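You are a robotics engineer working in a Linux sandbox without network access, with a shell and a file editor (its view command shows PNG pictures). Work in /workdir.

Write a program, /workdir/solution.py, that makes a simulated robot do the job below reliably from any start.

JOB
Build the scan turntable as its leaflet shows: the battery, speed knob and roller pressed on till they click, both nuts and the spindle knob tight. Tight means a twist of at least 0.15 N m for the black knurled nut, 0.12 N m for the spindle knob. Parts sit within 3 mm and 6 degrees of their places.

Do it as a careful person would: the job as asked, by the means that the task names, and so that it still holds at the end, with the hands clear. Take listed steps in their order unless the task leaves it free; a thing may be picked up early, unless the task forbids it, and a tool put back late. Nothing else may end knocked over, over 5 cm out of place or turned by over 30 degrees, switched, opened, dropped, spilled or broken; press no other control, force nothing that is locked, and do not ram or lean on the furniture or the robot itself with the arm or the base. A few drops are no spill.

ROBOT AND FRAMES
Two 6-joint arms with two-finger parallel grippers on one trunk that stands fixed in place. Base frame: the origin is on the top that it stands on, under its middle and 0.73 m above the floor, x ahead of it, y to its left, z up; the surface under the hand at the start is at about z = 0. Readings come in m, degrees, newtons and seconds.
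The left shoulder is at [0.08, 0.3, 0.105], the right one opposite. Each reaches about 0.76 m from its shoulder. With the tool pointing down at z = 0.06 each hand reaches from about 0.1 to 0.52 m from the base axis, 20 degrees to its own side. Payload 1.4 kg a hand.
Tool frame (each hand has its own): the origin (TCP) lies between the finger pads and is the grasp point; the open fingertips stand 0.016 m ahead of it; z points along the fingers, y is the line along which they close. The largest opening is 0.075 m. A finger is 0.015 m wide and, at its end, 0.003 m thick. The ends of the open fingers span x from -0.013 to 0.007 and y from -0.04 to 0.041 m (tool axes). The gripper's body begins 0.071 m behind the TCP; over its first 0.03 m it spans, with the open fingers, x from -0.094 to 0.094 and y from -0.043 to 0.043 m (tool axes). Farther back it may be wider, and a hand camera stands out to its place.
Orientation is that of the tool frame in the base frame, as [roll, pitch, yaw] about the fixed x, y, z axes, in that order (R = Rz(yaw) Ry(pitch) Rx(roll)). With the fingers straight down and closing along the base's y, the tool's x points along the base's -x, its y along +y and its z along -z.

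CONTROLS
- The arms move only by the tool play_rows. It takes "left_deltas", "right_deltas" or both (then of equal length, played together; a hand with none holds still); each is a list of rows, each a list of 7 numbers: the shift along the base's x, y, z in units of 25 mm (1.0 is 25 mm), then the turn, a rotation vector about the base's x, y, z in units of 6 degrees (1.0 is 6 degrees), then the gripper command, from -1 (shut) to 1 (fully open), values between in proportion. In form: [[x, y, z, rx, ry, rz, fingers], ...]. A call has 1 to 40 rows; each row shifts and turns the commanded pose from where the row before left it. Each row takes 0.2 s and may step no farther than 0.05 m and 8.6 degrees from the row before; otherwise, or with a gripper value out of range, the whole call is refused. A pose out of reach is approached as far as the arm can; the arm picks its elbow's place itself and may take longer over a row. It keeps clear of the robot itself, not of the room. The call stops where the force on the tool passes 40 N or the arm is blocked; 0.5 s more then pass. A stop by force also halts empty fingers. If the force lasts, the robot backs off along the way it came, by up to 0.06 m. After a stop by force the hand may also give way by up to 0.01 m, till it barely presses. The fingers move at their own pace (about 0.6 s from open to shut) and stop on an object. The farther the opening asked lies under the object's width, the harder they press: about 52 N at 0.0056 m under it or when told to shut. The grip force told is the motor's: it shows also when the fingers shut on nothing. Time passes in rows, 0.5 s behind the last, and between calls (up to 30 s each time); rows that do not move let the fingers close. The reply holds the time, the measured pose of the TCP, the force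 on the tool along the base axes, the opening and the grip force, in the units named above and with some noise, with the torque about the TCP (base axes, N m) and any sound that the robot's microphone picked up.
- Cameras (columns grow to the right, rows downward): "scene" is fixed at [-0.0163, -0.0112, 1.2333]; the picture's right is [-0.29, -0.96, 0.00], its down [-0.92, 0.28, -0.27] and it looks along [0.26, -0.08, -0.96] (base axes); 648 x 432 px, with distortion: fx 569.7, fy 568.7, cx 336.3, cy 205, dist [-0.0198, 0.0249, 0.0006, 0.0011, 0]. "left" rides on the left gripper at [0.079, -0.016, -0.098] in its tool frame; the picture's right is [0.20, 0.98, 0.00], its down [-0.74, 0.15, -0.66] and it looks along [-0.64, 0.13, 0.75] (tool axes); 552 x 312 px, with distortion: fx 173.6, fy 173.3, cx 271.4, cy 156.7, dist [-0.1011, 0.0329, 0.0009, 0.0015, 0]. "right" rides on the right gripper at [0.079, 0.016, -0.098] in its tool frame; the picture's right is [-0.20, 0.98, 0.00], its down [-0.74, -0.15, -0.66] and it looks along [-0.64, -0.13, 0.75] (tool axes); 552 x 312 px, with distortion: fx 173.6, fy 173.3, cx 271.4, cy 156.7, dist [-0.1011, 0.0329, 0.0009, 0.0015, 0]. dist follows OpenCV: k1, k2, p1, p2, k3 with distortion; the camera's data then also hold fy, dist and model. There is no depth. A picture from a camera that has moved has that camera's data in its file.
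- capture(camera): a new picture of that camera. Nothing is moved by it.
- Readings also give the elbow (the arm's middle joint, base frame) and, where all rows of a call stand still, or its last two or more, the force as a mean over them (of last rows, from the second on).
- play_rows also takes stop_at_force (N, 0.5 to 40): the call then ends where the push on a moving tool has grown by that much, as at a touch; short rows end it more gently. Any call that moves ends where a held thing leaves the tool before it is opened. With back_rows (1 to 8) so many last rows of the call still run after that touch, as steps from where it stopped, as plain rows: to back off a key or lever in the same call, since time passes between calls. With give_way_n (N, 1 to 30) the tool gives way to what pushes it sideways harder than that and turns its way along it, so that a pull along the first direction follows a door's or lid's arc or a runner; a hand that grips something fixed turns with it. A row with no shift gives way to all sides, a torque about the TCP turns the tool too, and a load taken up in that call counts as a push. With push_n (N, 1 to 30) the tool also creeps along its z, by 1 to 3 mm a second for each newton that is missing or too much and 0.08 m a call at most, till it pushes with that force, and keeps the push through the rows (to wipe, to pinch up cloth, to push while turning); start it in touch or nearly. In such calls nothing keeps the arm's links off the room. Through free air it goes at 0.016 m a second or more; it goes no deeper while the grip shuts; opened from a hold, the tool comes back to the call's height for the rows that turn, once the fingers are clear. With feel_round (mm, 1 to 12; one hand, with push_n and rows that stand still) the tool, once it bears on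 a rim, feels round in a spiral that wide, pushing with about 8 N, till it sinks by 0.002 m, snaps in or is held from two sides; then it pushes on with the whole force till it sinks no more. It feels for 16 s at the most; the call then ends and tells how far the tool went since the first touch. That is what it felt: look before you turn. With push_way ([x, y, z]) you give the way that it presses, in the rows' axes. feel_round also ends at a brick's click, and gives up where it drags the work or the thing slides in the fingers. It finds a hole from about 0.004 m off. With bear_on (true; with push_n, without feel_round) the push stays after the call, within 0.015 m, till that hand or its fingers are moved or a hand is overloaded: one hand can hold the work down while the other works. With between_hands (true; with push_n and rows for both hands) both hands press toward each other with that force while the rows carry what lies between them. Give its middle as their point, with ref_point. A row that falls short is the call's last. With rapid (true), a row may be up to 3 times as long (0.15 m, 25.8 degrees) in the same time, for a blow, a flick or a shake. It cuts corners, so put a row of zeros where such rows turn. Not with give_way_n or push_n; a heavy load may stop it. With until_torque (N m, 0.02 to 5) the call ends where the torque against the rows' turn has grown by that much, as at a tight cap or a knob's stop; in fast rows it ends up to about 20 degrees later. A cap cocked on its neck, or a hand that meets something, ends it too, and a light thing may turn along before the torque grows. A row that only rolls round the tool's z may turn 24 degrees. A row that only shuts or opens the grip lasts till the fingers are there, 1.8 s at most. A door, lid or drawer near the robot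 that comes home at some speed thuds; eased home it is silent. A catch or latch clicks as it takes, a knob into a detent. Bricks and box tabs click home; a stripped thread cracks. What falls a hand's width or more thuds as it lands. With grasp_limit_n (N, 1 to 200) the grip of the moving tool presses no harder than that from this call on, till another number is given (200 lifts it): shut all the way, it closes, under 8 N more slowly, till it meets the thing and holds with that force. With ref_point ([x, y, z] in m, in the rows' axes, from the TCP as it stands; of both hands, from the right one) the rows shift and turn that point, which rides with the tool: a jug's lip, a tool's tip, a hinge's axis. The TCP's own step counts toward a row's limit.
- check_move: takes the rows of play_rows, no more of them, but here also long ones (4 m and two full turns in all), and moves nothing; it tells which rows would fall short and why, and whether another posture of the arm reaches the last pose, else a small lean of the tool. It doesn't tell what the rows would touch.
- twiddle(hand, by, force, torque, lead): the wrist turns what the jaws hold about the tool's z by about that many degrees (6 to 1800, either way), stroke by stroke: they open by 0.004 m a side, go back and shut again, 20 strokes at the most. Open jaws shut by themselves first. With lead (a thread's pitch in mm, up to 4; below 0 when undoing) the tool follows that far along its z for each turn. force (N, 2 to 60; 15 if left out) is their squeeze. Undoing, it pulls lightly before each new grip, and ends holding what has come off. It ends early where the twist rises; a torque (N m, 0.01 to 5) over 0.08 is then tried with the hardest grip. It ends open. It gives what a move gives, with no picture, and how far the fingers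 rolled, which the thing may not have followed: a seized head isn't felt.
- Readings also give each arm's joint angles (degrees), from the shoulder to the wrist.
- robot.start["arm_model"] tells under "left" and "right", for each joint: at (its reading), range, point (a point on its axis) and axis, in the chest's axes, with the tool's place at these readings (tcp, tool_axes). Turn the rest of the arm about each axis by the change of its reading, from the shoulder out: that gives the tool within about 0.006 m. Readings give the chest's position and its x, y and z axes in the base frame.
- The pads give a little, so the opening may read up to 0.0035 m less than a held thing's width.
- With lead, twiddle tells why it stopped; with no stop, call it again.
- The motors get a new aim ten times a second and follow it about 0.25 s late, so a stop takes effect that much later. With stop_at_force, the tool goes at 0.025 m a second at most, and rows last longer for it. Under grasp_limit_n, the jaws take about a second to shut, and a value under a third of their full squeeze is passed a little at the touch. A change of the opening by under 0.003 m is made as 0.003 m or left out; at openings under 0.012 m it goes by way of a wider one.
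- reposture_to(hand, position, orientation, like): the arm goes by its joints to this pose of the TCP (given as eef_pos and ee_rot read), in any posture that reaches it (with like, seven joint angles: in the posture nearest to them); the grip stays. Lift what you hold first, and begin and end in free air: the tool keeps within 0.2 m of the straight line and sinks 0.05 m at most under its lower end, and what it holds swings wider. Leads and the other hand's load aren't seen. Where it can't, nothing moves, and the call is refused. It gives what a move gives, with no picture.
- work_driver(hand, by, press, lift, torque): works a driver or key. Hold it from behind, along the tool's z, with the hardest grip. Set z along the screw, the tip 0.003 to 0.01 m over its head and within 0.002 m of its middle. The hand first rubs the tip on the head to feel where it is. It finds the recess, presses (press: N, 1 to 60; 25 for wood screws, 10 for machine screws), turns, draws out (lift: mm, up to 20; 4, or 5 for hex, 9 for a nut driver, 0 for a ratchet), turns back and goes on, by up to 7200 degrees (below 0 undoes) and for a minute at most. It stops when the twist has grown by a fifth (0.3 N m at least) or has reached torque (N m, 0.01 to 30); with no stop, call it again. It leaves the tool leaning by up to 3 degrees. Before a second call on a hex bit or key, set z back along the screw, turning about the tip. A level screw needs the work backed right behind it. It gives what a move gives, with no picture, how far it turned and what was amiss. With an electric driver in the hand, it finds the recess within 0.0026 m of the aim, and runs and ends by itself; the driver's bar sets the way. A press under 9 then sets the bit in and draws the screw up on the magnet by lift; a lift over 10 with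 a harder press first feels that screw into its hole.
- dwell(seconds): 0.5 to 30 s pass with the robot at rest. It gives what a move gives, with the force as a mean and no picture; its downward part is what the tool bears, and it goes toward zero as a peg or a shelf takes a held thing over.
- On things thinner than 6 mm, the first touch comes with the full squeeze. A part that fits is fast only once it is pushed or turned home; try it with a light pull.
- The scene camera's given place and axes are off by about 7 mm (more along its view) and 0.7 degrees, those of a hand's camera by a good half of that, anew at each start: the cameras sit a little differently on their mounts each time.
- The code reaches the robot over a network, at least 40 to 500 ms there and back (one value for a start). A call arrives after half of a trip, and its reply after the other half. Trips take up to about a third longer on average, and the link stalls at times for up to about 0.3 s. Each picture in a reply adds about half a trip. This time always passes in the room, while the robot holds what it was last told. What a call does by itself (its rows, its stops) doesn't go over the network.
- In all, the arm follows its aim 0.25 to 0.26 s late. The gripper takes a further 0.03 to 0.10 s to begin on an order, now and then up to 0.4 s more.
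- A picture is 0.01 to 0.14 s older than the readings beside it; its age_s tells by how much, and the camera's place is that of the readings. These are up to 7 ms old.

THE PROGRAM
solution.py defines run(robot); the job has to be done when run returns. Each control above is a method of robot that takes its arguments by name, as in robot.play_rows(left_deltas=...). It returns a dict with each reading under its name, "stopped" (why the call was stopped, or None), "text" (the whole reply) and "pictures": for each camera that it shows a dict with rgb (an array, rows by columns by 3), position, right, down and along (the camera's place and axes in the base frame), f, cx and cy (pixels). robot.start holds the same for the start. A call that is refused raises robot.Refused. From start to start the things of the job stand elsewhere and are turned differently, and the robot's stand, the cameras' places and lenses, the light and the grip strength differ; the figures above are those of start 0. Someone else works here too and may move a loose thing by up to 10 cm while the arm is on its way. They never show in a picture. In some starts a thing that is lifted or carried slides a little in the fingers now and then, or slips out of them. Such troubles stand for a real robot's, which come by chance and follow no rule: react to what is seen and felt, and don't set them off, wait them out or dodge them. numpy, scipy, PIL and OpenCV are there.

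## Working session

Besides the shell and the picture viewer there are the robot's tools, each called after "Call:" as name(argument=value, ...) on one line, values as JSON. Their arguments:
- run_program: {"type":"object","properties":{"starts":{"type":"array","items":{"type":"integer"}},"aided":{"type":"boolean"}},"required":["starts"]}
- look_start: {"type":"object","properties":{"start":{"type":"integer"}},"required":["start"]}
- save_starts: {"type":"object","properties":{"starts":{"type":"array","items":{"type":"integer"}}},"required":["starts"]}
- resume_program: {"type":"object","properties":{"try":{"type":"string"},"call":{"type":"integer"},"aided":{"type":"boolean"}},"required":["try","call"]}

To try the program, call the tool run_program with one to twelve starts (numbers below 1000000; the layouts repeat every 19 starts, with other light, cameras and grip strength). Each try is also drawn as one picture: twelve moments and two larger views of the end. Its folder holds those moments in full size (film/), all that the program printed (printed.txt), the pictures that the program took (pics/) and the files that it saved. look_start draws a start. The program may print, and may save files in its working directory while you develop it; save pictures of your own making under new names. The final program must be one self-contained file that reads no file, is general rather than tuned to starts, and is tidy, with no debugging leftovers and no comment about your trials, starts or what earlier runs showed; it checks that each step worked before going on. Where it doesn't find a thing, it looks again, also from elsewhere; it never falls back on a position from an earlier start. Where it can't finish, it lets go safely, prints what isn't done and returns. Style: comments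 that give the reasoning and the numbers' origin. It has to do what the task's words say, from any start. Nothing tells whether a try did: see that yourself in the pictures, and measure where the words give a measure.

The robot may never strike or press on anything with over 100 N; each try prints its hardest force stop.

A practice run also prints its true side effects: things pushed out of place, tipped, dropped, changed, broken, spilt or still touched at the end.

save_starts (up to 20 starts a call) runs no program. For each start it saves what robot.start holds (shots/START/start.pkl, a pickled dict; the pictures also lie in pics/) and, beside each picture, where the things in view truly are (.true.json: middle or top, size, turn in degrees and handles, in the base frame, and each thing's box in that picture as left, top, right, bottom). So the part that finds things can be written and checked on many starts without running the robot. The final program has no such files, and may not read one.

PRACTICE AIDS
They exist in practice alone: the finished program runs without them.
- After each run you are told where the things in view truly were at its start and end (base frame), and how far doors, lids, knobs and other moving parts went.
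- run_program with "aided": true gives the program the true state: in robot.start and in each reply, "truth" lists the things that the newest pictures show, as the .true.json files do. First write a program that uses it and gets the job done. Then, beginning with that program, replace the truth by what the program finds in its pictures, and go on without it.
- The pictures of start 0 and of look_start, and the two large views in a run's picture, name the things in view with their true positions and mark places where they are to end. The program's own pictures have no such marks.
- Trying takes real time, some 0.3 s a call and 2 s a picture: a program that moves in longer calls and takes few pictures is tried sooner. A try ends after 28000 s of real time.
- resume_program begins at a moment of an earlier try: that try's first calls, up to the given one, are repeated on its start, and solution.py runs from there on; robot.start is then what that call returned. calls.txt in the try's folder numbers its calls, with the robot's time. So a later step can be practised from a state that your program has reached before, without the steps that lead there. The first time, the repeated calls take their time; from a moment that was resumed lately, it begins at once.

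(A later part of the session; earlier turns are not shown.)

```bash
cd /workdir/dev; cat src/k_job.py
```

```text
# ---------------------------------------------------------------------------
# The job.
# ---------------------------------------------------------------------------

OVER_PARTS = 0.085  # With the TCP this high, the fingers pass over any loose part, wherever it is.


class Job:
    def __init__(self, robot):
        self.robot, self.arms = robot, [Arm(robot, side) for side in ('left', 'right')]
        self.table, self.done = Table(self.arms), 0
        self.hold = self.thread = None  # The part that is being carried, or else screwed down.
        self.scene_error = np.eye(4)  # From where the scene camera is said to be to where it is.

    # Getting about.

    def travel(self, arm, goal):
        """Takes an arm to these joint angles, with the other one parked."""
        for other in self.arms:
            if other is not arm:
                self.park(other)
        self.cross(arm, goal)

    def cross(self, arm, goal):
        if not arm.reaches(goal, 0):
            raise Setback(f'the {arm.side} arm cannot reach there')
        load = self.hold.load if self.hold and self.hold.arm is arm else np.zeros((0, 3))
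        floor = OVER_PARTS + np.max(-load @ arm.tool[2, :3] - 0.02, initial=0)
        way, lack = arm.route(self.table.terrain(arm), goal, load, floor)
        if lack > 3 * MM: say('route lacks', round(lack * 1e3))  # DEV
        if lack > 0.02:
            raise Setback(f'the {arm.side} arm has no clear way')
        arm.bias = arm.bias * np.exp(-length(goal - arm.goal) / (45 * DEG))  # It holds only near where it was learnt.
        arm.follow(way, 0.8 if len(load) else 1.0)

    def park(self, arm):
        if length(arm.goal - PARKED) > 5 * DEG:
            self.cross(arm, PARKED)

    # Looking.

    def overlook(self):
        """A picture of the scene camera, with the arms out of its way."""
        for arm in self.arms:
            self.park(arm)
        view = View(self.robot.capture(camera='scene')['pictures']['scene'])
        view.pose = self.scene_error @ view.told
        return view

    def outlooks(self):
        """Pictures of the table by the hands, as each raised arm swings over it."""
        for arm in self.arms:
            for swing in 0, 25, 50:
                arm.follow(np.radians([swing, 0, 80, 85, 90, 0]), 1.0)
                yield arm.look()
            arm.follow(PARKED, 1.0)

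    def locate_base(self, overview):
        for view in itertools.chain([overview], self.outlooks()):
            base = find_base(self.table.scan(view, with_build=True), Assembly(self.table.fitted))
            if base is not None:
                self.table.base = base
                return
        raise Setback('the base is nowhere to be seen')

    def vantages(self, arm, target, distances, margin):
        """Postures, in random order and above all loose parts, from which a hand looks down at a point."""
        terrain = self.table.terrain(arm, [block((0, 600), (-700, 700), (0, 55))])
        postures, cameras = arm.vantages(terrain, target, distances, margin)
        return RANDOM.permutation(postures[unit(cameras[:, :3, 3] - target)[:, 2] > 0.5])

    def peer(self, target):
        """A picture of a point by the nearer hand that can see it, or None."""
        for arm in sorted(self.arms, key=lambda arm: length(arm.link.points[0] - target)):
            for joints in self.vantages(arm, target, (0.16, 0.2, 0.25), 0.015)[:25]:
                eye = (arm.link.forward(joints) @ arm.mount)[:3, 3]
                if not self.table.build.hides(target[None], eye)[0] and arm.admits(joints, arm.span):
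                    self.travel(arm, joints)
                    return arm.look()

    def calibrate(self):
        """Has each hand look at the base from the postures that tell most about the arm's errors."""
        calibration = Calibration(self.arms, self.table.base)
        for arm in self.arms:
            seen = 0
            for _ in range(14):
                # Until the first pictures are in, the hand may be 2 cm from where it is reckoned.
                distances, margin = ((0.25, 0.29, 0.33), 0.03) if seen < 2 else ((0.18, 0.23, 0.29), 0.015)
                postures = self.vantages(arm, raised(self.table.base, 0.03)[:3, 3], distances, margin)[:60]
                postures = sorted(postures, key=lambda joints: -calibration.gain(arm, joints))
                self.travel(arm, next((joints for joints in postures if arm.admits(joints, arm.span)), PARKED))
                seen += calibration.learn(arm.look())
                self.table.base = calibration.base()
                if seen == 8:
                    break
            else:
                raise Setback(f'the {arm.side} hand does not recognise the base')

    def get_bearings(self):
        """Finds the base and the fixtures, and calibrates the arms and then the scene camera on the base."""
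        view = self.overlook()
        self.locate_base(view)
        first = self.table.base
        self.table.chart(view)
        self.calibrate()
        view, base = self.overlook(), self.table.base
        # The scene camera's given pose is off by about 7 mm and 0.7 degrees.
        fit = search_fit(view, BASE, base, spread(8 * MM, 0.7 * DEG, arm=base[:3, 3] - view.eye))
        note('scene', match=fit.match, pose=fit.pose, first=first, base=base)  # DEV
        if fit.match < 0.55 or length(np.subtract(*view.project(np.array([fit.pose, first])[:, :3, 3]))) > 4:
            raise Setback('the base was moved during calibration')
        self.scene_error = base @ inverse(fit.pose)
        view.pose = self.scene_error @ view.told
        self.table.chart(view)

    def survey(self, kind):
        """Brings the table up to date, and hunts with the hands for a part of this kind if none shows."""
        table, view = self.table, self.overlook()
        if Fit(table.scan(view, with_build=True).view, table.build.shape, table.base, spread(2 * MM, 0.5 * DEG)).match < 0.45:
            self.locate_base(view)
        table.take_stock(view)
        for target in table.hiding_places(kind):
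            view = self.peer(target)
            if view:
                table.examine(view, target)
        if not table.parts(kind):
            raise Setback(f'no loose {kind.name} is to be seen')

    # Handling.

    def pick(self, move):
        arm, part, kind, table = move.arm, move.part, move.part.shape, self.table
        arm.span, rise = min(WIDEST, move.width + SPARE), headroom(kind, part.pose)
        self.travel(arm, arm.lifted(arm.link.inverse(raised(part.pose @ move.grip, rise)), OVER_PARTS))
        arm.learn()
        table.examine(arm.look(), part.pose[:3, 3])
        if part not in table.parts(kind) or part.worth < SURE:
            raise Setback(f'the {kind.name} is not where it was seen')
        if not np.isfinite(tool_costs(arm, table.terrain(arm), (part.pose @ move.grip)[None], arm.span, rise, 2 * MM)[0]):
            raise Setback(f'there is no room for this grip on the {kind.name}')
        arm.slide(raised(part.pose @ move.grip, rise))
        drift = np.zeros(3)
        for _ in range(3):
            drift = arm.land(raised(part.pose @ move.grip, 0.5 * MM), drift)
            # The second view comes from another side, and so mends the first one's error in depth.
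            view = arm.look()
            fit = search_fit(view, kind, part.pose, part.doubt + spread(0.5 * MM, 0.2 * DEG), table.around(part))
            note('low', kind=kind, cam=view.pose, tool=arm.tool, w=arm.opening, pose=fit.pose, guess=part.pose, match=fit.match)  # DEV
            if fit.match < 0.4:
                raise Setback(f'the {kind.name} is not between the fingers')
            off, part.pose = length(gap(fit.pose, part.pose)[:2]), fit.pose
            if off < 2 * MM:
                break
        arm.set_fingers(0)
        # The pads give by up to 3.5 mm.
        if not -4.5 * MM < arm.opening - move.width < 2.5 * MM:
            arm.set_fingers(move.width + SPARE)
            raise Setback(f'the fingers did not close on the {kind.name}')
        self.hold = Hold(arm, part)
        table.loose.remove(part)
        arm.rise(15 * MM)
        if not self.hold.measure([table.build]):
            raise Setback(f'the {kind.name} is not in the fingers as it should be')

    def bring(self, place, height=0.0):
        """Takes the held part to this pose, or above it if the TCP is to be at this height."""
        arm = self.hold.arm
        self.travel(arm, arm.lifted(arm.link.inverse(place @ inverse(self.hold.grip)), height))
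        self.hold.check()

    def let_go(self):
        hold, arm, self.hold = self.hold, self.hold.arm, None
        clear = headroom(hold.kind, hold.thing.pose)
        arm.relax()
        arm.set_fingers(hold.width + 12 * MM)
        arm.rise(clear)

    def set_down(self, place):
        arm = self.hold.arm
        self.bring(raised(place, 20 * MM))
        arm.learn()
        self.hold.measure([self.table.build])
        arm.slide(raised(place, 2 * MM) @ inverse(self.hold.grip))
        for _ in range(4):
            if arm.held_up < 4 * MM:
                arm.slide(raised(arm.sent, -4 * MM))
        self.table.loose.append(Sighting(self.hold.kind, levelled(self.hold.thing.pose), quality=SURE))
        self.let_go()

    def insert(self, step, turn):
        hold, table = self.hold, self.table
        for attempt, tries in enumerate((8, 16)):
            if attempt:  # The part may have shifted in the fingers.
                self.bring(raised(hold.origin, 20 * MM))
                hold.measure([table.build])
            above = lambda: raised(table.base @ table.place(step, turn), step.top - step.seat + 10 * MM)
            # A first look from above all pins tells whether the base is still where it was.
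            self.bring(above(), 0.15)
            table.sight_base(hold.arm.look(), step, hold.thing)
            self.bring(above())
            hold.arm.learn()
            insertion = Insertion(table, hold, step, turn)
            if (attempt or not insertion.in_doubt) and insertion.run(tries):
                return
        raise Setback(f'the {hold.kind.name} does not go into its place')

    def inspect(self, arm, step, turn, height):
        """Looks whether a part sits in its place, at this height: with the hand that has left it, and in
        doubt from elsewhere."""
        table = self.table
        place = lambda base: base @ levelled(table.place(step, turn), height)
        for attempt in range(3):
            view = self.peer(raised(place(table.base), step.kind.height)[:3, 3]) if attempt else arm.look()
            if not view:
                continue
            base = table.sight_base(view, step, Thing(step.kind, place(table.base)))
            others = [Thing(Assembly(table.fitted), base)]
            seated = Fit(view, step.kind, place(base), spread(0.6 * MM, 1 * DEG), others)
            astray = search_fit(view, step.kind, place(base), spread(6 * MM, 3 * DEG), others)
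            note('inspect', kind=step.kind, cam=view.pose, tool=view.arm.tool, w=view.arm.opening, pose=seated.pose, off=gap(astray.pose, place(base)), match=seated.match, m1=astray.match, count=seated.count)  # DEV
            if seated.match > max(0.45, astray.match - 0.12):
                return True
        if astray.match > 0.55:
            table.loose.append(Sighting(step.kind, astray.pose))
        return False

    def fit(self, step, turn):
        arm = self.hold.arm
        self.insert(step, turn)
        if step.finish == 'screw':
            self.thread, self.hold = Tightening(self.table, self.hold, step, turn), None
            return self.tighten()
        self.let_go()
        if 'snap' not in arm.sounds and not self.inspect(arm, step, turn, step.seat):
            raise Setback(f'the {step.kind.name} does not sit in its place')
        self.table.fitted.append(Thing(step.kind, self.table.place(step, turn)))

    def return_to_thread(self, variety):
        """After a setback, takes a hand back over the part that was being screwed down."""
        thread = self.thread
        thread.use(*plan_twist(self.table, self.arms, thread.step, variety))
        arm, tool = thread.arm, thread.tools(0.0)
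        arm.span, above = thread.hold.width + SPARE, arm.lifted(arm.link.inverse(tool), tool[2, 3] + 20 * MM)
        self.travel(arm, above)
        if not self.inspect(arm, thread.step, thread.turn, thread.place[2, 3]):
            self.thread = None
            raise Setback(f'the {thread.step.kind.name} has come off its thread')
        self.travel(arm, above)
        thread.sight()

    def tighten(self):
        thread = self.thread
        tight = thread.run()
        self.thread, self.hold = None, thread.hold
        if not tight:
            raise Setback(f'the {thread.step.kind.name} is not on its thread')
        self.let_go()
        self.table.fitted.append(Thing(thread.step.kind, self.table.place(thread.step)))

    def put_back(self):
        """Sets the held part down where it came from, or else on the nearest bare spot."""
        arm, hold = self.hold.arm, self.hold
        arm.rise(hold.kind.height + 0.03)
        terrain, origin = self.table.terrain(arm), hold.origin[:3, 3]
        spots = [origin] * int(origin[2] < 5 * MM) + self.table.bare_spots(terrain, hold.kind, origin)
        for spot in spots:
            places = standing(*spot[:2], yaw_of(hold.origin) + YAWS * DEG)
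            costs = tool_costs(arm, terrain, places @ inverse(hold.grip), hold.width + 12 * MM, 0.025)
            if costs.min() < 9:
                return self.set_down(places[np.argmin(costs)])
        raise Setback(f'there is no room to set the {hold.kind.name} down')

    def recover(self):
        """Sets down what is still held, and brings the hands clear."""
        if self.hold and not self.hold.lost:
            self.put_back()
        self.hold = None
        for arm in self.arms:
            if length(arm.goal - PARKED) > 5 * DEG:
                arm.relax()
                arm.set_fingers(max(arm.span, arm.opening + 10 * MM))
                arm.rise(0.03)
                self.park(arm)

    def persist(self, action, tries):
        """Runs an action till it gives True, with the count of the setbacks so far as its argument."""
        setbacks, tidy = 0, True
        for _ in range(tries):
            try:
                if not tidy:
                    self.recover()
                tidy = True
                if action(setbacks):
                    return
            except (Setback, self.robot.Refused) as setback:
                print(f'Trying anew: {setback}.')
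                note('setback', text=str(setback), tb=traceback.format_exc())  # DEV
                setbacks, tidy = setbacks + 1, False
        raise Setback('there were too many setbacks')

    def advance(self, step, setbacks):
        """Makes one move for a step; tells whether that completed it."""
        if self.thread:
            self.return_to_thread(0.4 * setbacks)
            self.tighten()
            return True
        self.survey(step.kind)
        move = plan_move(self.table, self.arms, step, 0.4 * setbacks)
        note('move', kind=step.kind, arm=move.arm.side, cost=move.cost, spot=move.spot, grip=move.grip, turn=move.turn, pose=move.part.pose)  # DEV
        self.pick(move)
        if move.spot is None:
            self.fit(step, move.turn)
        else:
            self.set_down(pose(move.spot, about(2, move.turn)))
        return move.spot is None

    def prepare(self):
        for arm in self.arms:
            arm.follow([arm.lifted(arm.joints, 0.22), PARKED], 1.0)
        self.persist(lambda setbacks: self.get_bearings() or True, 3)

    def work(self, step):
        self.persist(lambda setbacks: self.advance(step, setbacks), 12)

    def run(self):
        try:
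            self.prepare()
            for step in STEPS:
                self.work(step)
                self.done += 1
        except Setback as setback:
            print(f'Giving up: {setback}.  Not fitted:', ', '.join(step.kind.name for step in STEPS[self.done:]) + '.')
        self.persist(lambda setbacks: self.recover() or True, 3)


def run(robot):
    Job(robot).run()
```

```bash
cd /workdir/dev; cat src/h_table.py src/i_plan.py
```

```text
# ---------------------------------------------------------------------------
# What is known of the table.
# ---------------------------------------------------------------------------

MAST = Shape([Cylinder(radius, 0, top, 'dark') for radius, top in ((54, 15), (40, 70), (26, 150))], pitch=9)
LEAFLET = Shape([Box((306, 433), 0, 3, 'white', sign=-1)], pitch=6)
LEANING = pose(0 * UP, about(1, -59 * DEG)) @ pose([0.153, 0, 0])  # A leaflet, from the middle of its foot.
SMALL_PARTS = [kind for kind in KINDS if kind.radius < 0.017]  # From above they look much alike.
SURE = 1.0  # A sighting is worth more than this once a hand's camera has made out its edges.


def find_base(scan, shape):
    """The pose of the base (of this shape, with what is fitted to it), if the view shows it.  Only its
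    rings and pins tell one end from the other: 0.76 or more of the edges match, against under 0.5."""
    ahead = lambda p: (p[..., 0] > 0.1) & (p[..., 0] < 0.65) & (np.abs(p[..., 1]) < 0.55)
    doubt = spread([4 * MM, 4 * MM, 8 * MM], [0.7 * DEG, 0.7 * DEG, 4 * DEG])
    fits = [search_fit(scan.view, shape, seen.pose @ standing(0, 0, half), doubt) for half in (0, np.pi)
            for seen in likeliest(scan.search(BASE, standing(0, 0, np.arange(0, 180, 10) * DEG), ahead, 128, 0.25))[:3]]
    best = max(fits, key=lambda fit: fit.match, default=None)
    note('find_base', fits=[(f.match, f.pose) for f in fits])  # DEV
    return levelled(best.pose) if best and best.match > 0.55 else None


def find_leaflets(view, base):
    """The room that the leaflets take, in strips: ours stands behind the base, the neighbour's to its left."""
    strips, guess = [], standing(base[0, 3] + 0.14, base[1, 3])
    for doubt in spread([0.03, 0.05, MM], [0.1 * DEG, DEG, 2 * DEG]), spread([4 * MM, 0.04, MM], [0.1 * DEG, DEG, DEG]):
        fit = max((search_fit(view, LEAFLET, guess @ LEANING, doubt) for _ in range(3)), key=lambda f: f.match)
        # One that is not made out is given more room.
        place, spare = (fit.pose, 6) if fit.match > 0.5 else (guess @ LEANING, 30)
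        strips += [carry(place, block((x, x + 10), (-216 - spare, 216 + spare), (-3, spare))) for x in range(-153, 153, 10)]
        guess = place @ inverse(LEANING) @ pose([0, 0.67, 0])
    return strips


def find_rack(scan, base):
    """The wooden rack's outline, as a flat piece; it is 15 mm thick."""
    rows, columns = np.nonzero(ndimage.binary_opening(length((scan.tones - TONES['wood']) * TONE_WEIGHTS) < 0.55, iterations=2))
    points = scan.view.on_plane(np.c_[columns, rows], 15 * MM) if len(rows) else np.zeros((0, 3))
    points = points[(np.abs(points[:, 0] - 0.35) < 0.3) & (np.abs(points[:, 1] - base[1, 3]) < 0.45)]
    if len(points) < 100:
        return []
    points = points[length(points - np.median(points, 0)) < 0.11]
    corners = cv2.boxPoints(cv2.minAreaRect(points[:, :2].astype(np.float32)))
    return [np.array([[*corner, z] for corner in corners for z in (0, 15 * MM)])]


class Table:
    """The base's pose, what is fitted to it (in its frame), the loose things, and what stands fixed."""

    def __init__(self, arms):
        self.arms, self.base = arms, None
        self.fitted, self.loose = [Thing(BASE, np.eye(4))], []
        self.fixtures, self.rack, self.clutter = MAST.pieces, [], []
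        self.overview = None  # The scan of the scene camera's last picture.
        self.mistakes = []    # Sightings that a closer look did not bear out.

    @property
    def build(self):
        return Thing(Assembly(self.fitted), self.base)

    def chart(self, view):
        """Finds the fixtures in a picture of the scene camera.  The wall is where the mat ends."""
        self.fixtures = MAST.pieces + find_leaflets(view, self.base)
        scan = self.scan(view)
        wall = view.on_plane(np.argwhere(ndimage.binary_opening(scan.mat, iterations=4))[::20, ::-1])[:, 0].max()
        self.fixtures.append(block((max(wall, self.base[0, 3] + 0.25) / MM, 900), (-900, 900), (0, 600)))
        self.rack = find_rack(scan, self.base)

    def scan(self, view, with_build=False):
        """A scan in which the robot and the fixtures are left out, and mostly the build and the rack too."""
        robot = [piece for arm in self.arms for piece in arm.pieces(arm is not view.arm)]
        return Scan(view, self.fixtures + robot + ([] if with_build else self.build.pieces + self.rack))

    def terrain(self, arm, extra=()):
        """All that is in this arm's way, with the other arm as a column where it is parked.  Beyond
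        our share of the table the neighbour's things are not told apart."""
        y = 300 if arm.side == 'right' else -300
        others = [block((10, 110), (y - 50, y + 50), (0, 450)), block((150, 700), (self.base[1, 3] / MM + 560, 900), (0, 90))]
        things = [piece for thing in [self.build] + self.loose for piece in thing.pieces]
        return Terrain(self.fixtures + self.rack + self.clutter + things + others + list(extra))

    def is_ours(self, points):
        return (points[..., 0] > 0.02) & (points[..., 0] < 0.72) & (np.abs(points[..., 1] - self.base[1, 3]) < 0.56)

    def needed(self, kind):
        return sum(step.kind is kind for step in STEPS) - sum(thing.shape is kind for thing in self.fitted)

    def foreign(self, place):
        """A malus for what lies well beyond the yellow line, 0.35 m left of the base, where the neighbour's things are."""
        return 4 * np.clip(place[1, 3] - self.base[1, 3] - 0.38, 0, 0.1)

    def trusts(self, thing):
        return thing.worth > 0.6 and not (thing.shape in SMALL_PARTS and self.foreign(thing.pose))

    def parts(self, kind):
        """The loose things that are taken for the parts of this kind, the likeliest first."""
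        alike = [thing for thing in self.loose if thing.shape is kind and thing.worth > 0.2]
        return sorted(alike, key=lambda thing: (not self.trusts(thing), -thing.worth))[:self.needed(kind)]

    def take_in(self, scan, wanted):
        """Where `wanted` holds, forgets the things that are gone and searches by colour for the kinds
        that are not yet accounted for.  Gives the new sightings."""
        self.loose = [thing for thing in self.loose if not (wanted(thing.pose[:3, 3]) and scan.is_bare(thing))]
        kinds = [kind for kind in KINDS if self.needed(kind)
                 > sum(part.worth > SURE and self.trusts(part) for part in self.parts(kind))]
        new = []
        for seen in likeliest([seen for kind in kinds for seen in scan.search(kind, kind.upright, wanted)]):
            mistaken = sum(old.shape is seen.shape and overlap(old, seen) for old in self.mistakes)
            seen.worth = max(0.01, seen.quality - 0.3 * mistaken - self.foreign(seen.pose))
            rivals = [thing for thing in self.loose if overlap(thing, seen)]
            if all(thing.worth < seen.worth for thing in rivals) and not overlap(seen, Thing(BASE, self.base)):
                self.loose = [thing for thing in self.loose if thing not in rivals] + [seen]
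                new.append(seen)
        return new

    def take_stock(self, view):
        """Brings all that is loose up to date from a picture of the scene camera."""
        self.overview = self.scan(view)
        self.take_in(self.overview, self.is_ours)
        self.clutter = [piece for piece in self.overview.strangers(self.loose) if self.is_ours(piece.mean(0))]
        note('stock', cam=view.pose, loose=[(t.shape, t.pose, t.worth) for t in self.loose], clutter=[c.mean(0) for c in self.clutter])  # DEV

    def identify(self, scan, thing):
        """Tells by its edges and colours in a hand's picture what a thing is, and just where.  The right
        kind has 0.6 to 0.95 of its edges matched."""
        view, others, options = scan.view, self.around(thing), []
        if len(view.edge_marks(thing.shape, thing.pose, others)[0]) < 0.5 * len(thing.edges(view.eye)):
            return
        for kind in SMALL_PARTS if thing.shape in SMALL_PARTS else [thing.shape]:
            doubt = spread(np.array([5, 5, 0.8]) * MM, np.array([0.3, 0.3, 0.01 if kind.period == 15 else 9]) * DEG)
            guess = levelled(thing.pose) if thing.pose[2, 3] < 7 * MM else thing.pose
            # Prints and shadows have edges too, so the place that the colours suggest is tried as well.
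            fits = [search_fit(view, kind, guess, doubt, others)]
            fits += [Fit(view, kind, guess, doubt, others, start=seen.pose) for seen in scan.match(kind, guess, 12)]
            for fit in fits:
                colour = max([-0.5] + [seen.quality for seen in scan.match(kind, fit.pose, 2)])
                options.append((fit.match + colour + 0.1 * (kind is thing.shape), kind, fit))
        score, kind, fit = max(options, key=lambda option: option[0])
        note('ident', was=thing.shape, worth=thing.worth, kind=kind, score=score, match=fit.match, pose=fit.pose, guess=thing.pose, cam=view.pose, tool=view.arm.tool, w=view.arm.opening)  # DEV
        if min(fit.match, score - 0.15) > 0.58:
            thing.shape, thing.pose, thing.doubt = kind, fit.pose, fit.doubt
            thing.worth = SURE + fit.match - self.foreign(fit.pose)
            self.loose = [other for other in self.loose if other is thing or not overlap(other, thing)]
            self.clutter = [piece for piece in self.clutter if length(piece.mean(0) - fit.pose[:3, 3]) > kind.radius + 0.02]
        else:
            thing.worth = 0.0
            self.mistakes.append(copy.copy(thing))

    def examine(self, view, centre):
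        """Brings the things around a point up to date from a hand's picture: colours propose, edges confirm."""
        scan = self.scan(view)
        wanted = lambda points: (length(points[..., :2] - centre[:2]) < 0.12) & self.is_ours(points)
        for thing in [thing for thing in self.loose if wanted(thing.pose[:3, 3])]:
            self.identify(scan, thing)
        for thing in self.take_in(scan, wanted):
            self.identify(scan, thing)

    def blind_spots(self):
        """The points of the table at which the overview shows neither the mat nor a known thing, amid most others first."""
        view, terrain = self.overview.view, self.terrain(self.arms[0])
        points = np.array([[x, self.base[1, 3] + y, 0] for x in np.arange(0.06, 0.57, 0.03) for y in np.arange(-0.42, 0.43, 0.03)])
        mat = sample(grown(self.overview.mat, 4).astype(np.uint8), view.project(points))
        points = points[~(view.shows(view.project(points)) & (mat > 0)) & [terrain.is_bare(point, 0.02) for point in points]]
        return sorted(points, key=lambda point: -np.sum(length(points - point) < 0.08))

    def hiding_places(self, kind):
        """Where to look for a part till one is found: at all that has not been made out, and where the
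        overview is blind.  Only then will one do that lies near the neighbour's things; else look all over."""
        unsure = [thing for thing in self.parts(kind) + self.loose if thing.worth < SURE]
        near = [thing.pose[:3, 3] for thing in unsure if not self.trusts(thing)] + [piece.mean(0) for piece in self.clutter]
        near += self.blind_spots() + [piece.mean(0) for piece in self.rack] + [thing.pose[:3, 3] for thing in unsure]
        grid = [np.array([x, self.base[1, 3] + y, 0]) for x in (0.08, 0.22, 0.36, 0.5) for y in np.arange(-0.45, 0.5, 0.15)]
        visited = []
        for places, will_do in (([place for place in near if not self.foreign(pose(place))], self.trusts),
                                (near + grid, lambda part: part.worth > 0.6)):
            for place in places:
                if any(map(will_do, self.parts(kind))):
                    return
                if all(length((place - other)[:2]) > 0.09 for other in visited):
                    visited.append(place)
                    yield place * [1, 1, 0]

    def bare_spots(self, terrain, kind, near):
        """Spots between the robot and the leaflet where a part can stand well clear of all else, nearest first."""
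        spots = [np.array([x, y, 0]) for x in np.arange(0.18, 0.47, 0.035) for y in np.arange(-0.42, 0.3, 0.035)]
        spots = [spot for spot in spots if spot[1] < self.base[1, 3] + 0.3 and terrain.is_bare(spot, kind.radius + 0.018)
                 and all(length((spot - arm.link.points[0])[:2]) > 0.17 for arm in self.arms)
                 and self.overview.is_bare(Thing(kind, pose(spot)), 0.9)]
        return sorted(spots, key=lambda spot: length(spot - near))

    def around(self, part):
        """The things that may hide some of a part."""
        return [self.build] + [other for other in self.loose if other is not part
                               and length(other.pose[:3, 3] - part.pose[:3, 3]) < other.shape.radius + 0.1]

    def host(self, step):
        return next(thing for thing in self.fitted if thing.shape is (step.host or BASE))

    def place(self, step, turn=0.0):
        """Pose of the step's part in the base's frame, once it is fitted."""
        return levelled(self.host(step).pose @ standing(*step.at, turn), step.seat)

    def sight_base(self, view, step, part):
        """The base's pose as this view shows it, with `part` in front; brings the step's host up to date.
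        This pose shares the calibration's errors with all else in the view, so they drop out."""
        build = self.build
        away = self.base[:3, 3] - view.eye
        fit = Fit(view, build.shape, self.base, spread(1.5 * MM, 0.4 * DEG, arm=away), [part])
        if fit.count < 100:  # So little of it tells nothing.
            return self.base
        if fit.match < 0.6:  # The base may have been pushed.
            doubt = spread(1 * MM, 0.3 * DEG, arm=away) + spread([6 * MM, 6 * MM, 0], [0, 0, 3 * DEG])
            fit = max(fit, search_fit(view, build.shape, self.base, doubt, [part]), key=lambda f: f.match)
        note('base', cam=view.pose, tool=view.arm.tool, w=view.arm.opening, pose=fit.pose, match=fit.match, count=fit.count, fitted=[(t.shape, t.pose) for t in self.fitted], part=(part.shape, part.pose))  # DEV
        if fit.match < (0.35 if length(gap(fit.pose, self.base)[:3]) < 5 * MM else 0.65):
            raise Setback('the base is not where it was')
        self.base = levelled(fit.pose)
        if step.host:
            self.sight_host(view, step, part, fit.pose)
        return fit.pose

    def sight_host(self, view, step, part, base):
        """A host has some play in its seat; the platter turns at a touch, with the pegs that are on it."""
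        host = self.host(step)
        riders = [thing for thing in self.fitted if thing.shape in (step.host, step.kind)]
        rig, guess = Assembly(Thing(t.shape, inverse(host.pose) @ t.pose) for t in riders), base @ host.pose
        others = [part] + [Thing(t.shape, base @ t.pose) for t in self.fitted if t not in riders]
        turns = np.arange(-15, 16, 3) if step.host is PLATTER else np.zeros(1)
        doubt = spread([0.4 * MM, 0.4 * MM, 0.2 * MM], np.array([0.1, 0.1, 1 + turns.std()]) * DEG)
        seen = max((Fit(view, rig, guess, doubt, others, start=start) for start in guess @ standing(0, 0, turns * DEG)),
                   key=lambda fit: fit.match)
        if seen.match > 0.45:
            change = levelled(inverse(base) @ seen.pose, host.pose[2, 3]) @ inverse(host.pose)
            for thing in riders:
                thing.pose = change @ thing.pose


# ---------------------------------------------------------------------------
# Choosing the arm and the grip.  A grip is a yaw and a tilt of the tool in the part's frame; the
# tilt is about the line along which the fingers close, and lets the arm reach farther.
# ---------------------------------------------------------------------------

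YAWS = np.arange(0, 360, 15)
TILTS = np.array([-30, -20, -10, 0, 6, 12, 18, 24, 30, 36, 45, 54])
TIP_BALLS = 40   # So many of the hand's balls fill the fingers' ends.
SPARE = 18 * MM  # The fingers come down this much wider open than a part is.


def grip_pose(kind, yaw, tilt):
    rotation = about(2, yaw * DEG) @ about(1, -tilt * DEG) @ TOOL_DOWN
    return pose(kind.level * UP - rotation @ PINCH, rotation)


def headroom(kind, place):
    """The rise from a grip that brings the fingertips 12 mm above the part."""
    return carry(place, kind.hull)[:, 2].max() - carry(place, kind.level * UP[None])[0, 2] + 17 * MM


def tool_costs(arm, terrain, tools, opening, rise, leeway=0.0):
    """How awkward each pose of the tool is; infinite where it, or the pose `rise` above it, won't do.
    A pose that was chosen before is given some `leeway`, for what a closer look has shifted."""
    low, high = arm.link.inverse(tools), arm.link.inverse(raised(tools, rise))
    room = np.minimum(arm.link.room(low), arm.link.room(high))
    slack = 1000 * leeway * DEG
    fine, costs = room > 3 * DEG - slack, np.full(room.shape, np.inf)
    if fine.any():
        clear = arm.clearances(terrain, low[fine], min(opening, WIDEST))
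        tips, rest = clear[:, :TIP_BALLS].min(1), clear[:, TIP_BALLS:].min(1)
        lean, bend = np.pi - lean_of(tools[fine]), arm.bend(high[fine])
        # The elbow should be neither nearly straight nor near 140 degrees, where the arm meets itself.
        cost = (np.exp(-tips / (3 * MM)) + 3 * np.exp(-rest / (6 * MM)) + 2 * np.exp(-room[fine] / (8 * DEG))
                + ((lean - 10 * DEG) / (22 * DEG)) ** 2 + np.exp((low[fine][:, 2] - 138 * DEG) / (5 * DEG))
                + 0.5 * np.exp((STRAIGHT - bend) / (10 * DEG)))
        costs[fine] = np.where((tips > -1 * MM - leeway) & (rest > 3 * MM - leeway) & (bend > 25 * DEG - 3 * slack), cost, np.inf)
    return costs


def grip_costs(arm, terrain, kind, place, rise=None, spare=SPARE):
    """Costs of all grips (by tilt and yaw) on a part at this place."""
    tools = place @ grip_pose(kind, *np.meshgrid(YAWS, TILTS))
    return tool_costs(arm, terrain, tools, max(kind.grips.values()) + spare, rise or headroom(kind, place))


def place_costs(arm, terrain, step, place):
    costs = grip_costs(arm, terrain, step.kind, place, step.top - step.seat + 13 * MM, 8 * MM)
    if step.finish == 'screw':
        # A thread takes few strokes only if the hand has room to turn both ways.
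        fine = np.isfinite(costs)
        strokes = sum(np.logical_and.accumulate([np.roll(fine, way * i, 1) for i in range(1, 6)]).sum(0) for way in (-1, 1))
        costs = np.where(strokes >= 3, costs + 8 / np.maximum(strokes, 1), np.inf)
    return costs


def carry_costs(kind, here, there):
    """Costs of taking a part between two places, by its turn on the way, the tilt and the grip's yaw."""
    allowed = np.where(np.isin(YAWS, list(kind.grips)), 0, np.inf)
    return np.array([here + allowed + np.roll(there, -i, 1) for i in range(len(YAWS))])


class Move:
    """Taking a part by a grip and turning it by `turn`: to its place, or to a `spot` on the table
    from which a better grip or the other arm can take it there."""

    def __init__(self, arm, part, costs, spot=None, extra=0.0):
        self.arm, self.part, self.spot, self.costs = arm, part, spot, costs + extra
        self.choose()

    def choose(self):
        turn_index, *self.index = np.unravel_index(np.argmin(self.costs), self.costs.shape)
        tilt, yaw = TILTS[self.index[0]], YAWS[self.index[1]]
        self.cost, self.turn = self.costs.min(), YAWS[turn_index] * DEG
        self.grip, self.width = grip_pose(self.part.shape, yaw, tilt), self.part.shape.grips.get(yaw)

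    def rule_out(self, other):
        """Drops the grip of another move, which the robot won't make, and doubts those near it."""
        if self.arm is other.arm and self.part is other.part:
            tilt, yaw = other.index
            apart = np.hypot((TILTS[:, None] - TILTS[tilt]) / 12, wrapped(YAWS - YAWS[yaw], 360) / 30)
            self.costs = self.costs + np.where(apart > 0, 0.5 * np.exp(-apart ** 2), np.inf)


def plan_twist(table, arms, step, variety):
    """The arm and the grip with which to go on screwing down a part that has been let go."""
    costs = np.array([place_costs(arm, table.terrain(arm), step, table.base @ table.place(step)) for arm in arms])
    side, tilt, yaw = np.unravel_index(np.argmin(costs + variety * RANDOM.random(costs.shape)), costs.shape)
    return arms[side], grip_pose(step.kind, YAWS[yaw], TILTS[tilt])


def plan_move(table, arms, step, variety):
    """The best next move for a step.  `variety` adds random costs, so that a retry goes another way."""
    kind, place = step.kind, table.base @ table.place(step)
    parts = [part for part in table.parts(kind) if table.trusts(part)] or table.parts(kind)[:1]
    noise = lambda: variety * RANDOM.random((len(TILTS), len(YAWS))) + variety * RANDOM.random()
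    terrains = {arm: table.terrain(arm) for arm in arms}
    ends = {arm: place_costs(arm, terrains[arm], step, place) + noise() for arm in arms}
    picks = {(arm, part): grip_costs(arm, terrains[arm], kind, part.pose) + noise() for arm in arms for part in parts}
    same = np.where(YAWS % kind.period == 0, 0, np.inf)[:, None, None]
    moves = [Move(arm, part, carry_costs(kind, costs, ends[arm]) + same) for (arm, part), costs in picks.items()]
    detour = 2.5  # What setting a part down and taking it again costs by itself.
    if min(move.cost for move in moves) > 2 + detour:
        for spot in table.bare_spots(terrains[arms[0]], kind, place[:3, 3] * [0.7, 0.7, 0])[:40:2]:
            there = {arm: grip_costs(arm, terrains[arm], kind, pose(spot)) for arm in arms}
            onward = np.array([min((carry_costs(kind, np.roll(there[arm], -i, 1), ends[arm]) + same).min() for arm in arms)
                               for i in range(len(YAWS))])
            moves += [Move(arm, part, carry_costs(kind, costs, there[arm]) + onward[:, None, None], spot, detour)
                      for (arm, part), costs in picks.items()]
    for margin in 10 * MM, 2 * MM:
        left = [copy.copy(move) for move in moves]
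        for _ in range(60):
            best = min(left, key=lambda move: move.cost)
            if not np.isfinite(best.cost):
                break
            if best.arm.admits(best.arm.link.inverse(best.part.pose @ best.grip), min(best.width + SPARE, WIDEST), margin):
                return best
            for move in left:
                move.rule_out(best)
            for move in left:
                move.choose()
    raise Setback(f'no grip takes the {kind.name} to its place')
```

```bash
cd /workdir/dev; cat src/j_hand.py
```

```text
# ---------------------------------------------------------------------------
# Holding, inserting and tightening a part.
# ---------------------------------------------------------------------------

class Hold:
    """A part between the fingers; `grip` is its pose in the tool frame.  Against the dark base the
    edges of dark parts mislead, so the grip is measured over the mat, at the part's `origin`."""

    def __init__(self, arm, part):
        self.arm, self.kind, self.width, self.origin = arm, part.shape, arm.opening, part.pose
        # The fingers have centred the part, and squared it if it has flat sides.
        self.grip = inverse(arm.tool) @ part.pose
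        if len(self.kind.grips) < len(YAWS):
            self.grip = self.grip @ standing(0, 0, wrapped(np.arctan2(-self.grip[1, 0], self.grip[1, 1]), np.pi / 2))
        self.grip[1, 3] -= carry(self.grip, self.kind.level * UP[None])[0, 1]

    @property
    def thing(self):
        return Thing(self.kind, self.arm.tool @ self.grip)

    @property
    def load(self):
        return carry(self.grip, self.kind.hull)

    @property
    def lost(self):
        return self.arm.opening < self.width - 4 * MM

    def sight(self, view, others, margin):
        """A fit of the part, and whether it has slid: then it must fit better so, by this margin.
        One view tells a part's lean and its distance too poorly, so these are left as they were."""
        tool, guess = self.arm.tool, self.thing.pose
        doubt = spread(np.array([1.2, 0.4, 0.7]) * MM, np.array([0.4, 0.4, 0.8]) * DEG, tool[:3, :3],
                       guess[:3, 3] - carry(tool, PINCH[None])[0])
        stayed = Fit(view, self.kind, guess, doubt, others)
        slid = search_fit(view, self.kind, guess, doubt + spread(4 * MM * UP, 0), others) if stayed.match < 0.85 else stayed
        note('held', kind=self.kind, cam=view.pose, tool=tool, w=self.arm.opening, pose=stayed.pose, slid=slid.pose, guess=guess, m0=stayed.match, match=slid.match)  # DEV
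        apart = length(np.subtract(*view.project(np.array([slid.pose, stayed.pose])[:, :3, 3])))
        return (slid, True) if slid.match > stayed.match + margin and apart > 1.5 else (stayed, False)

    def measure(self, others):
        """Measures how the part sits in the fingers now; tells whether it was recognised."""
        fit, _ = self.sight(self.arm.look(), others, 0.1)
        self.check()
        if fit.match > 0.3:
            self.grip = inverse(self.arm.tool) @ fit.pose
        return fit.match > 0.3

    def check(self):
        if self.lost:
            raise Setback(f'the {self.kind.name} slipped out')


class Insertion:
    """Brings a held part from above its place into it.

    The fits are tighter than the arm is exact, the pins have flat tops, and friction stops the arm
    from sliding under load.  So the part is set on lightly, and lifted and set on elsewhere if it
    did not go in.  `errors` are guesses of how far the part truly is from where it is reckoned; each
    miss makes some of them less likely, and the next try goes where most of the rest agree."""

    def __init__(self, table, hold, step, turn):
        self.table, self.hold, self.arm, self.step, self.turn = table, hold, hold.arm, step, turn
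        self.drift = np.zeros(3)  # How far the part lands from where it is sent.
        # 4.5 N are enough to be sure of a touch, and 5.5 mm to be sure that the part has gone in.
        self.push = max(4.5 * self.arm.softness(hold.thing.pose[:3, 3]), 5.5 * MM)
        self.arm.sounds = ''
        self.arm.dip(self.arm.sent, 8 * MM)  # So the joints' backlash is taken up as it will be in each try.
        view = self.arm.look()
        _, self.in_doubt = hold.sight(view, [table.build], 0.2)
        self.sight_seat(view)
        # A single camera is least sure along its line of sight; some guesses are wild ones.
        sight = unit(self.seat[:3, :3].T @ (view.eye - hold.thing.pose[:3, 3]))
        draws = RANDOM.normal(size=(6000, 4)) * RANDOM.choice([1, 1, 1, 2, 3], (6000, 1))
        self.errors = np.array([0.8, 0.8, 0.7]) * MM * draws[:, :3] + 1 * MM * draws[:, 3:] * sight
        self.odds = np.full(len(draws), 1 / len(draws))

    def sight_seat(self, view):
        self.seat = self.table.sight_base(view, self.step, self.hold.thing) @ self.table.place(self.step, self.turn)
        tool = self.tool_for(np.zeros(2), self.step.seat)
        joints = self.arm.link.inverse(np.array([tool, self.tool_for(np.zeros(2), self.step.top + 5 * MM)]))
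        if not np.all(self.arm.reaches(joints, 0)) or self.arm.clearances(
                self.table.terrain(self.arm), joints[0], self.arm.opening).min() < -1.5 * MM:
            raise Setback(f'the {self.hold.kind.name} cannot be fitted as it is held')

    def tool_for(self, spot, height, lean=np.zeros(3)):
        """The tool's pose that sets the part's foot this far off the seat's middle and above the table."""
        return self.seat @ pose(np.r_[spot, height - self.step.seat] - self.drift, turn(lean)) @ inverse(self.hold.grip)

    def where(self):
        """The foot's offset from the seat's middle, and its height above the table, as reckoned."""
        return (inverse(self.seat) @ self.hold.thing.pose)[:3, 3] + self.step.seat * UP

    @property
    def height(self):
        return self.where()[2] + self.odds @ self.errors[:, 2]

    @property
    def clicked(self):
        return 'snap' in self.arm.sounds

    def peck(self, spot, depth, trust):
        """Lifts the part and lowers it at a spot; gives how far from there it came to rest."""
        self.arm.dip(self.tool_for(spot, depth), self.step.top + 8 * MM + max(0.0, self.drift[2]) - depth)
        miss = self.where() - np.r_[spot, depth]
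        self.drift = np.clip(self.drift + np.multiply(trust, miss), -15 * MM, 15 * MM)
        note('peck', spot=spot, at=self.where(), h=self.height, F=self.arm.force, up=miss[2], depth=depth, drift=self.drift)  # DEV
        self.hold.check()
        return miss

    def chances(self, spots, play):
        """For each spot and each guess, the chance that the part goes in there."""
        return 0.9 / (1 + (length(spots[..., None, :] + self.errors[:, :2]) / play) ** 4)

    def best_spot(self):
        spots = -RANDOM.choice(self.errors[:, :2], 200, p=self.odds)
        return spots[np.argmax(self.chances(spots, self.step.play + 0.3 * MM) @ self.odds)]

    def missed(self, at):
        """Most misses end on the rim, and so tell the error in height; near ones may wedge a little lower."""
        below = self.step.rim - at[2] - self.errors[:, 2]
        near = 0.6 * self.chances(at[:2], self.step.play + 1 * MM)
        ending = (1 - near) * np.exp(-0.5 * (below / (0.45 * MM)) ** 2) + 0.3 * near * (np.abs(below - 1.7 * MM) < 1.7 * MM)
        self.odds *= (1 - self.chances(at[:2], self.step.play)) * (ending + 0.02)
        self.odds /= self.odds.sum()

    def rock(self, spot):
        """Wobbles the part under the push, to free it where it has wedged."""
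        depth = self.where()[2] - self.push
        ways = [np.array([np.cos(a), np.sin(a)]) for a in np.arange(9) * np.pi / 4]
        tools = [self.tool_for(spot + 1.5 * MM * way, depth, 2 * DEG * np.array([-way[1], way[0], 0])) for way in ways]
        self.arm.slide(*tools, self.tool_for(spot, depth))

    def sink(self, goal):
        """Lowers a part that has gone in to this height."""
        spot, rocks = self.where()[:2], 0
        for _ in range(14):
            if self.arm.held_up - self.drift[2] < 0.6 * self.push:
                self.arm.slide(self.tool_for(spot, self.where()[2] - 1.2 * self.push), step=4 * MM)
            elif self.height > goal + 1.5 * MM and rocks < 3 and not self.clicked:
                self.rock(spot)
                rocks += 1
            else:
                break
            note('sink', at=self.where(), h=self.height, F=self.arm.force, up=self.arm.held_up, rocks=rocks)  # DEV

    def press_with(self, *forces):
        for force in forces:
            if not self.clicked:
                self.arm.push(self.hold.thing.pose[:3, 3], force)
                note('press', at=self.where(), h=self.height, F=self.arm.force, up=self.arm.held_up, snap=self.clicked)  # DEV
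        self.arm.relax()

    def press(self):
        """Presses till the catch clicks.  The catches take some 16 N, but a part that is held a little askew
        binds, and from 25 N on the fingers slide.  Then it is let go, and pressed on its top with shut fingers."""
        arm, hold = self.arm, self.hold
        self.press_with(15, 20, 24)
        if not self.clicked:
            tool, clear, span = arm.tool, headroom(hold.kind, hold.thing.pose), hold.width + 12 * MM
            arm.set_fingers(span)
            arm.rise(clear)
            arm.set_fingers(0)
            arm.dip(raised(tool, clear - 15 * MM), 10 * MM)
            self.press_with(15, 22, 28, 34)
            arm.rise(15 * MM)
            if not self.clicked:
                arm.set_fingers(span)
                arm.land(tool, np.zeros(3))
                arm.set_fingers(0)
        return self.clicked

    def square_platter(self):
        """The platter may have turned; the peg that has gone in leads it back to how the leaflet shows it."""
        platter = self.table.host(self.step).pose
        square = platter @ standing(0, 0, -wrapped(yaw_of(platter), PLATTER.period * DEG))
        spot = (inverse(self.table.place(self.step, self.turn)) @ square @ standing(*self.step.at))[:2, 3]
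        if length(spot - self.where()[:2]) > 2 * MM:
            self.arm.slide(self.tool_for(spot, self.where()[2]), step=1 * MM)

    def finish(self):
        """Takes a part home that has gone in; tells whether it got there.  Fingertips that land beside
        it may hold it up a little, and then it slides home when let go."""
        step = self.step
        if step.finish != 'click':
            self.sink(step.seat)
            if step.host is PLATTER:
                self.square_platter()
            return self.height < step.seat + min(0.35 * (step.rim - step.seat), 6 * MM)
        if not self.clicked:
            self.sink(step.seat + 3 * MM)
        return self.clicked or self.press()

    def feel_rim(self):
        """The height that the part is reckoned at when set on well off the middle.  On one side it may slip off."""
        across, rests = 5.5 * MM * (self.seat[:3, :3].T @ self.arm.tool[:3, 1])[:2], []
        for side in 1, -1:
            self.peck(side * across, self.step.rim - self.push, (0.3, 0.3, 0))
            rests.append(self.where())
        highest = max(rests, key=lambda rest: rest[2])
        self.missed(highest)
        return highest[2]

    def run(self, tries):
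        """Tells whether the part went in; if not, it is left in the air."""
        step, jams = self.step, 0
        for _ in range(3):  # In the air, to learn the drift.
            if length(self.peck(np.zeros(2), step.top + 5 * MM, 0.8)) < 3.5 * MM:
                break
        felt = self.feel_rim() if step.lead else 0.0  # So short a way in can only be told from that.
        for _ in range(tries):
            self.peck(self.best_spot(), step.rim - self.push, (0.35, 0.35, 0))
            rest = self.where()
            felt = max(felt, rest[2])
            if not step.lead and 1.2 * MM < step.rim - self.height < 3.5 * MM:
                self.rock(rest[:2])
                note('rock', at=self.where(), h=self.height, F=self.arm.force, up=self.arm.held_up, rocks=0)  # DEV
            entered = rest[2] < felt - 0.55 * step.lead if step.lead else self.height < step.rim - 3.5 * MM
            if not entered and not self.clicked:
                self.missed(rest)
            elif step.finish == 'screw' or self.finish():
                return True
            else:
                self.missed(rest)
                if (jams := jams + 1) == 2:
                    break
        self.arm.slide(raised(self.arm.sent, self.arm.held_up + step.top + 12 * MM - self.where()[2]))
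        return False


class Tightening:
    """Screws down a part that sits on its thread, by strokes about the thread's axis.  The tool
    mostly leans, so the robot's own twiddling, which turns about the tool's axis, would not do."""

    PITCH = 1 * MM
    TIGHT = 0.27  # N m: well over the 0.15 asked for, as friction adds up to 0.1 to the reading.
    PRESS = 8     # N: by its weight alone the base holds only 0.3 N m before it turns along.

    def __init__(self, table, hold, step, turn):
        self.table, self.hold, self.step = table, hold, step
        self.base = table.sight_base(hold.arm.look(), step, hold.thing)
        self.top, self.turned = (inverse(self.base) @ hold.thing.pose)[2, 3], 0.0
        self.use(hold.arm, inverse(hold.grip), turn)

    def use(self, arm, grip, turn=0.0):
        """Lays out the strokes for an arm and a grip."""
        self.arm = self.hold.arm = arm
        self.hold.grip, self.turn, self.drift = inverse(grip), turn, np.zeros(3)
        self.angles = self.span()
        if len(self.angles) < 7:
            raise Setback(f'there is no room to turn the {self.hold.kind.name}')

    @property
    def place(self):
        """The part's pose on the base, sunk by its turns so far; the threads are 6 to 7 mm long."""
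        return levelled(self.table.place(self.step, self.turn), self.top - min(self.PITCH * self.turned / (2 * np.pi), 7 * MM))

    @property
    def axis(self):
        return (self.base @ self.place)[:3, 3]

    @property
    def angle(self):
        return yaw_of(inverse(self.base @ self.place) @ self.hold.thing.pose)

    def tools(self, angles):
        """The tool's poses that turn the part by these angles from how it was set on."""
        return self.base @ self.place @ standing(0, 0, angles) @ inverse(self.hold.grip)

    def sight(self):
        self.base = self.table.sight_base(self.arm.look(), self.step, Thing(self.hold.kind, self.base @ self.place))

    def span(self):
        """The angles of the longest stroke that the arm and the room allow."""
        angles = np.arange(70, -76, -5) * DEG
        fine = np.isfinite(tool_costs(self.arm, self.table.terrain(self.arm), raised(self.tools(angles), self.step.seat - self.top),
                                      self.hold.width + SPARE, self.top - self.step.seat + 12 * MM, 1 * MM))
        middle = np.argmin(np.abs(angles))
        return angles[middle + 1 - np.logical_and.accumulate(fine[middle::-1]).sum():
                      middle + np.logical_and.accumulate(fine[middle:]).sum()]

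    def wring(self, angles, pace, **options):
        """Presses the part down and turns it through these angles; tells whether the twist ended that."""
        arm, start = self.arm, self.angle
        arm.push(self.axis, self.PRESS)
        stop = arm.attempt(arm.pressing(arm.link.inverse(self.tools(angles)), self.axis, self.PRESS), pace, **options)
        self.turned += max(0.0, start - self.angle)
        note('stroke', stop=stop, T=arm.torque[2], F=arm.force, reached=self.angle, at=(inverse(self.base @ self.table.place(self.step)) @ self.hold.thing.pose)[:3, 3], w=arm.opening)  # DEV
        if stop and 'torque' not in stop:
            raise Setback(stop)
        return bool(stop)

    def stroke(self):
        """Tells whether the part got tight.  A stop by the twist slackens the arm, so the twist is then
        measured at rest, 7 degrees farther on; it grows by 0.012 N m a degree."""
        for _ in range(6):
            ahead = self.angles[:-1][self.angles[:-1] < self.angle - 2 * DEG]
            if not len(ahead) or not self.wring(ahead, 0.8, until_torque=0.3):
                break
            self.wring(np.full(4, self.angle - 7 * DEG), 0.3)
            if self.arm.torque[2] > self.TIGHT:
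                return True
        return False

    def take_anew(self, look):
        """Lets go, turns the hand back and grips again; tells whether the part was there."""
        arm, hold, here = self.arm, self.hold, self.angle
        arm.relax()
        arm.span = hold.width + SPARE
        back = np.r_[here, self.angles[self.angles > here][::-1]]
        arm.follow([arm.goal] * 2 + [*arm.link.inverse(raised(self.tools(back), np.linspace(0, 6 * MM, len(back))))], 0.8)
        if look:
            self.sight()
        self.drift = arm.land(self.tools(self.angles[0]), self.drift)
        arm.set_fingers(0)
        return abs(arm.opening - hold.width) < 1.5 * MM

    def run(self):
        """Tells whether the part got tight.  If not, it is not on its thread."""
        holding = self.arm.span == 0
        for count in itertools.count():
            if holding and self.stroke():
                return True
            if self.turned > 12 * 2 * np.pi or count > 200:  # The threads have about six turns.
                return False
            holding = self.take_anew(count % 5 == 4) or self.take_anew(True)
            if not holding:
                raise Setback(f'the fingers do not close well on the {self.hold.kind.name}')
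```

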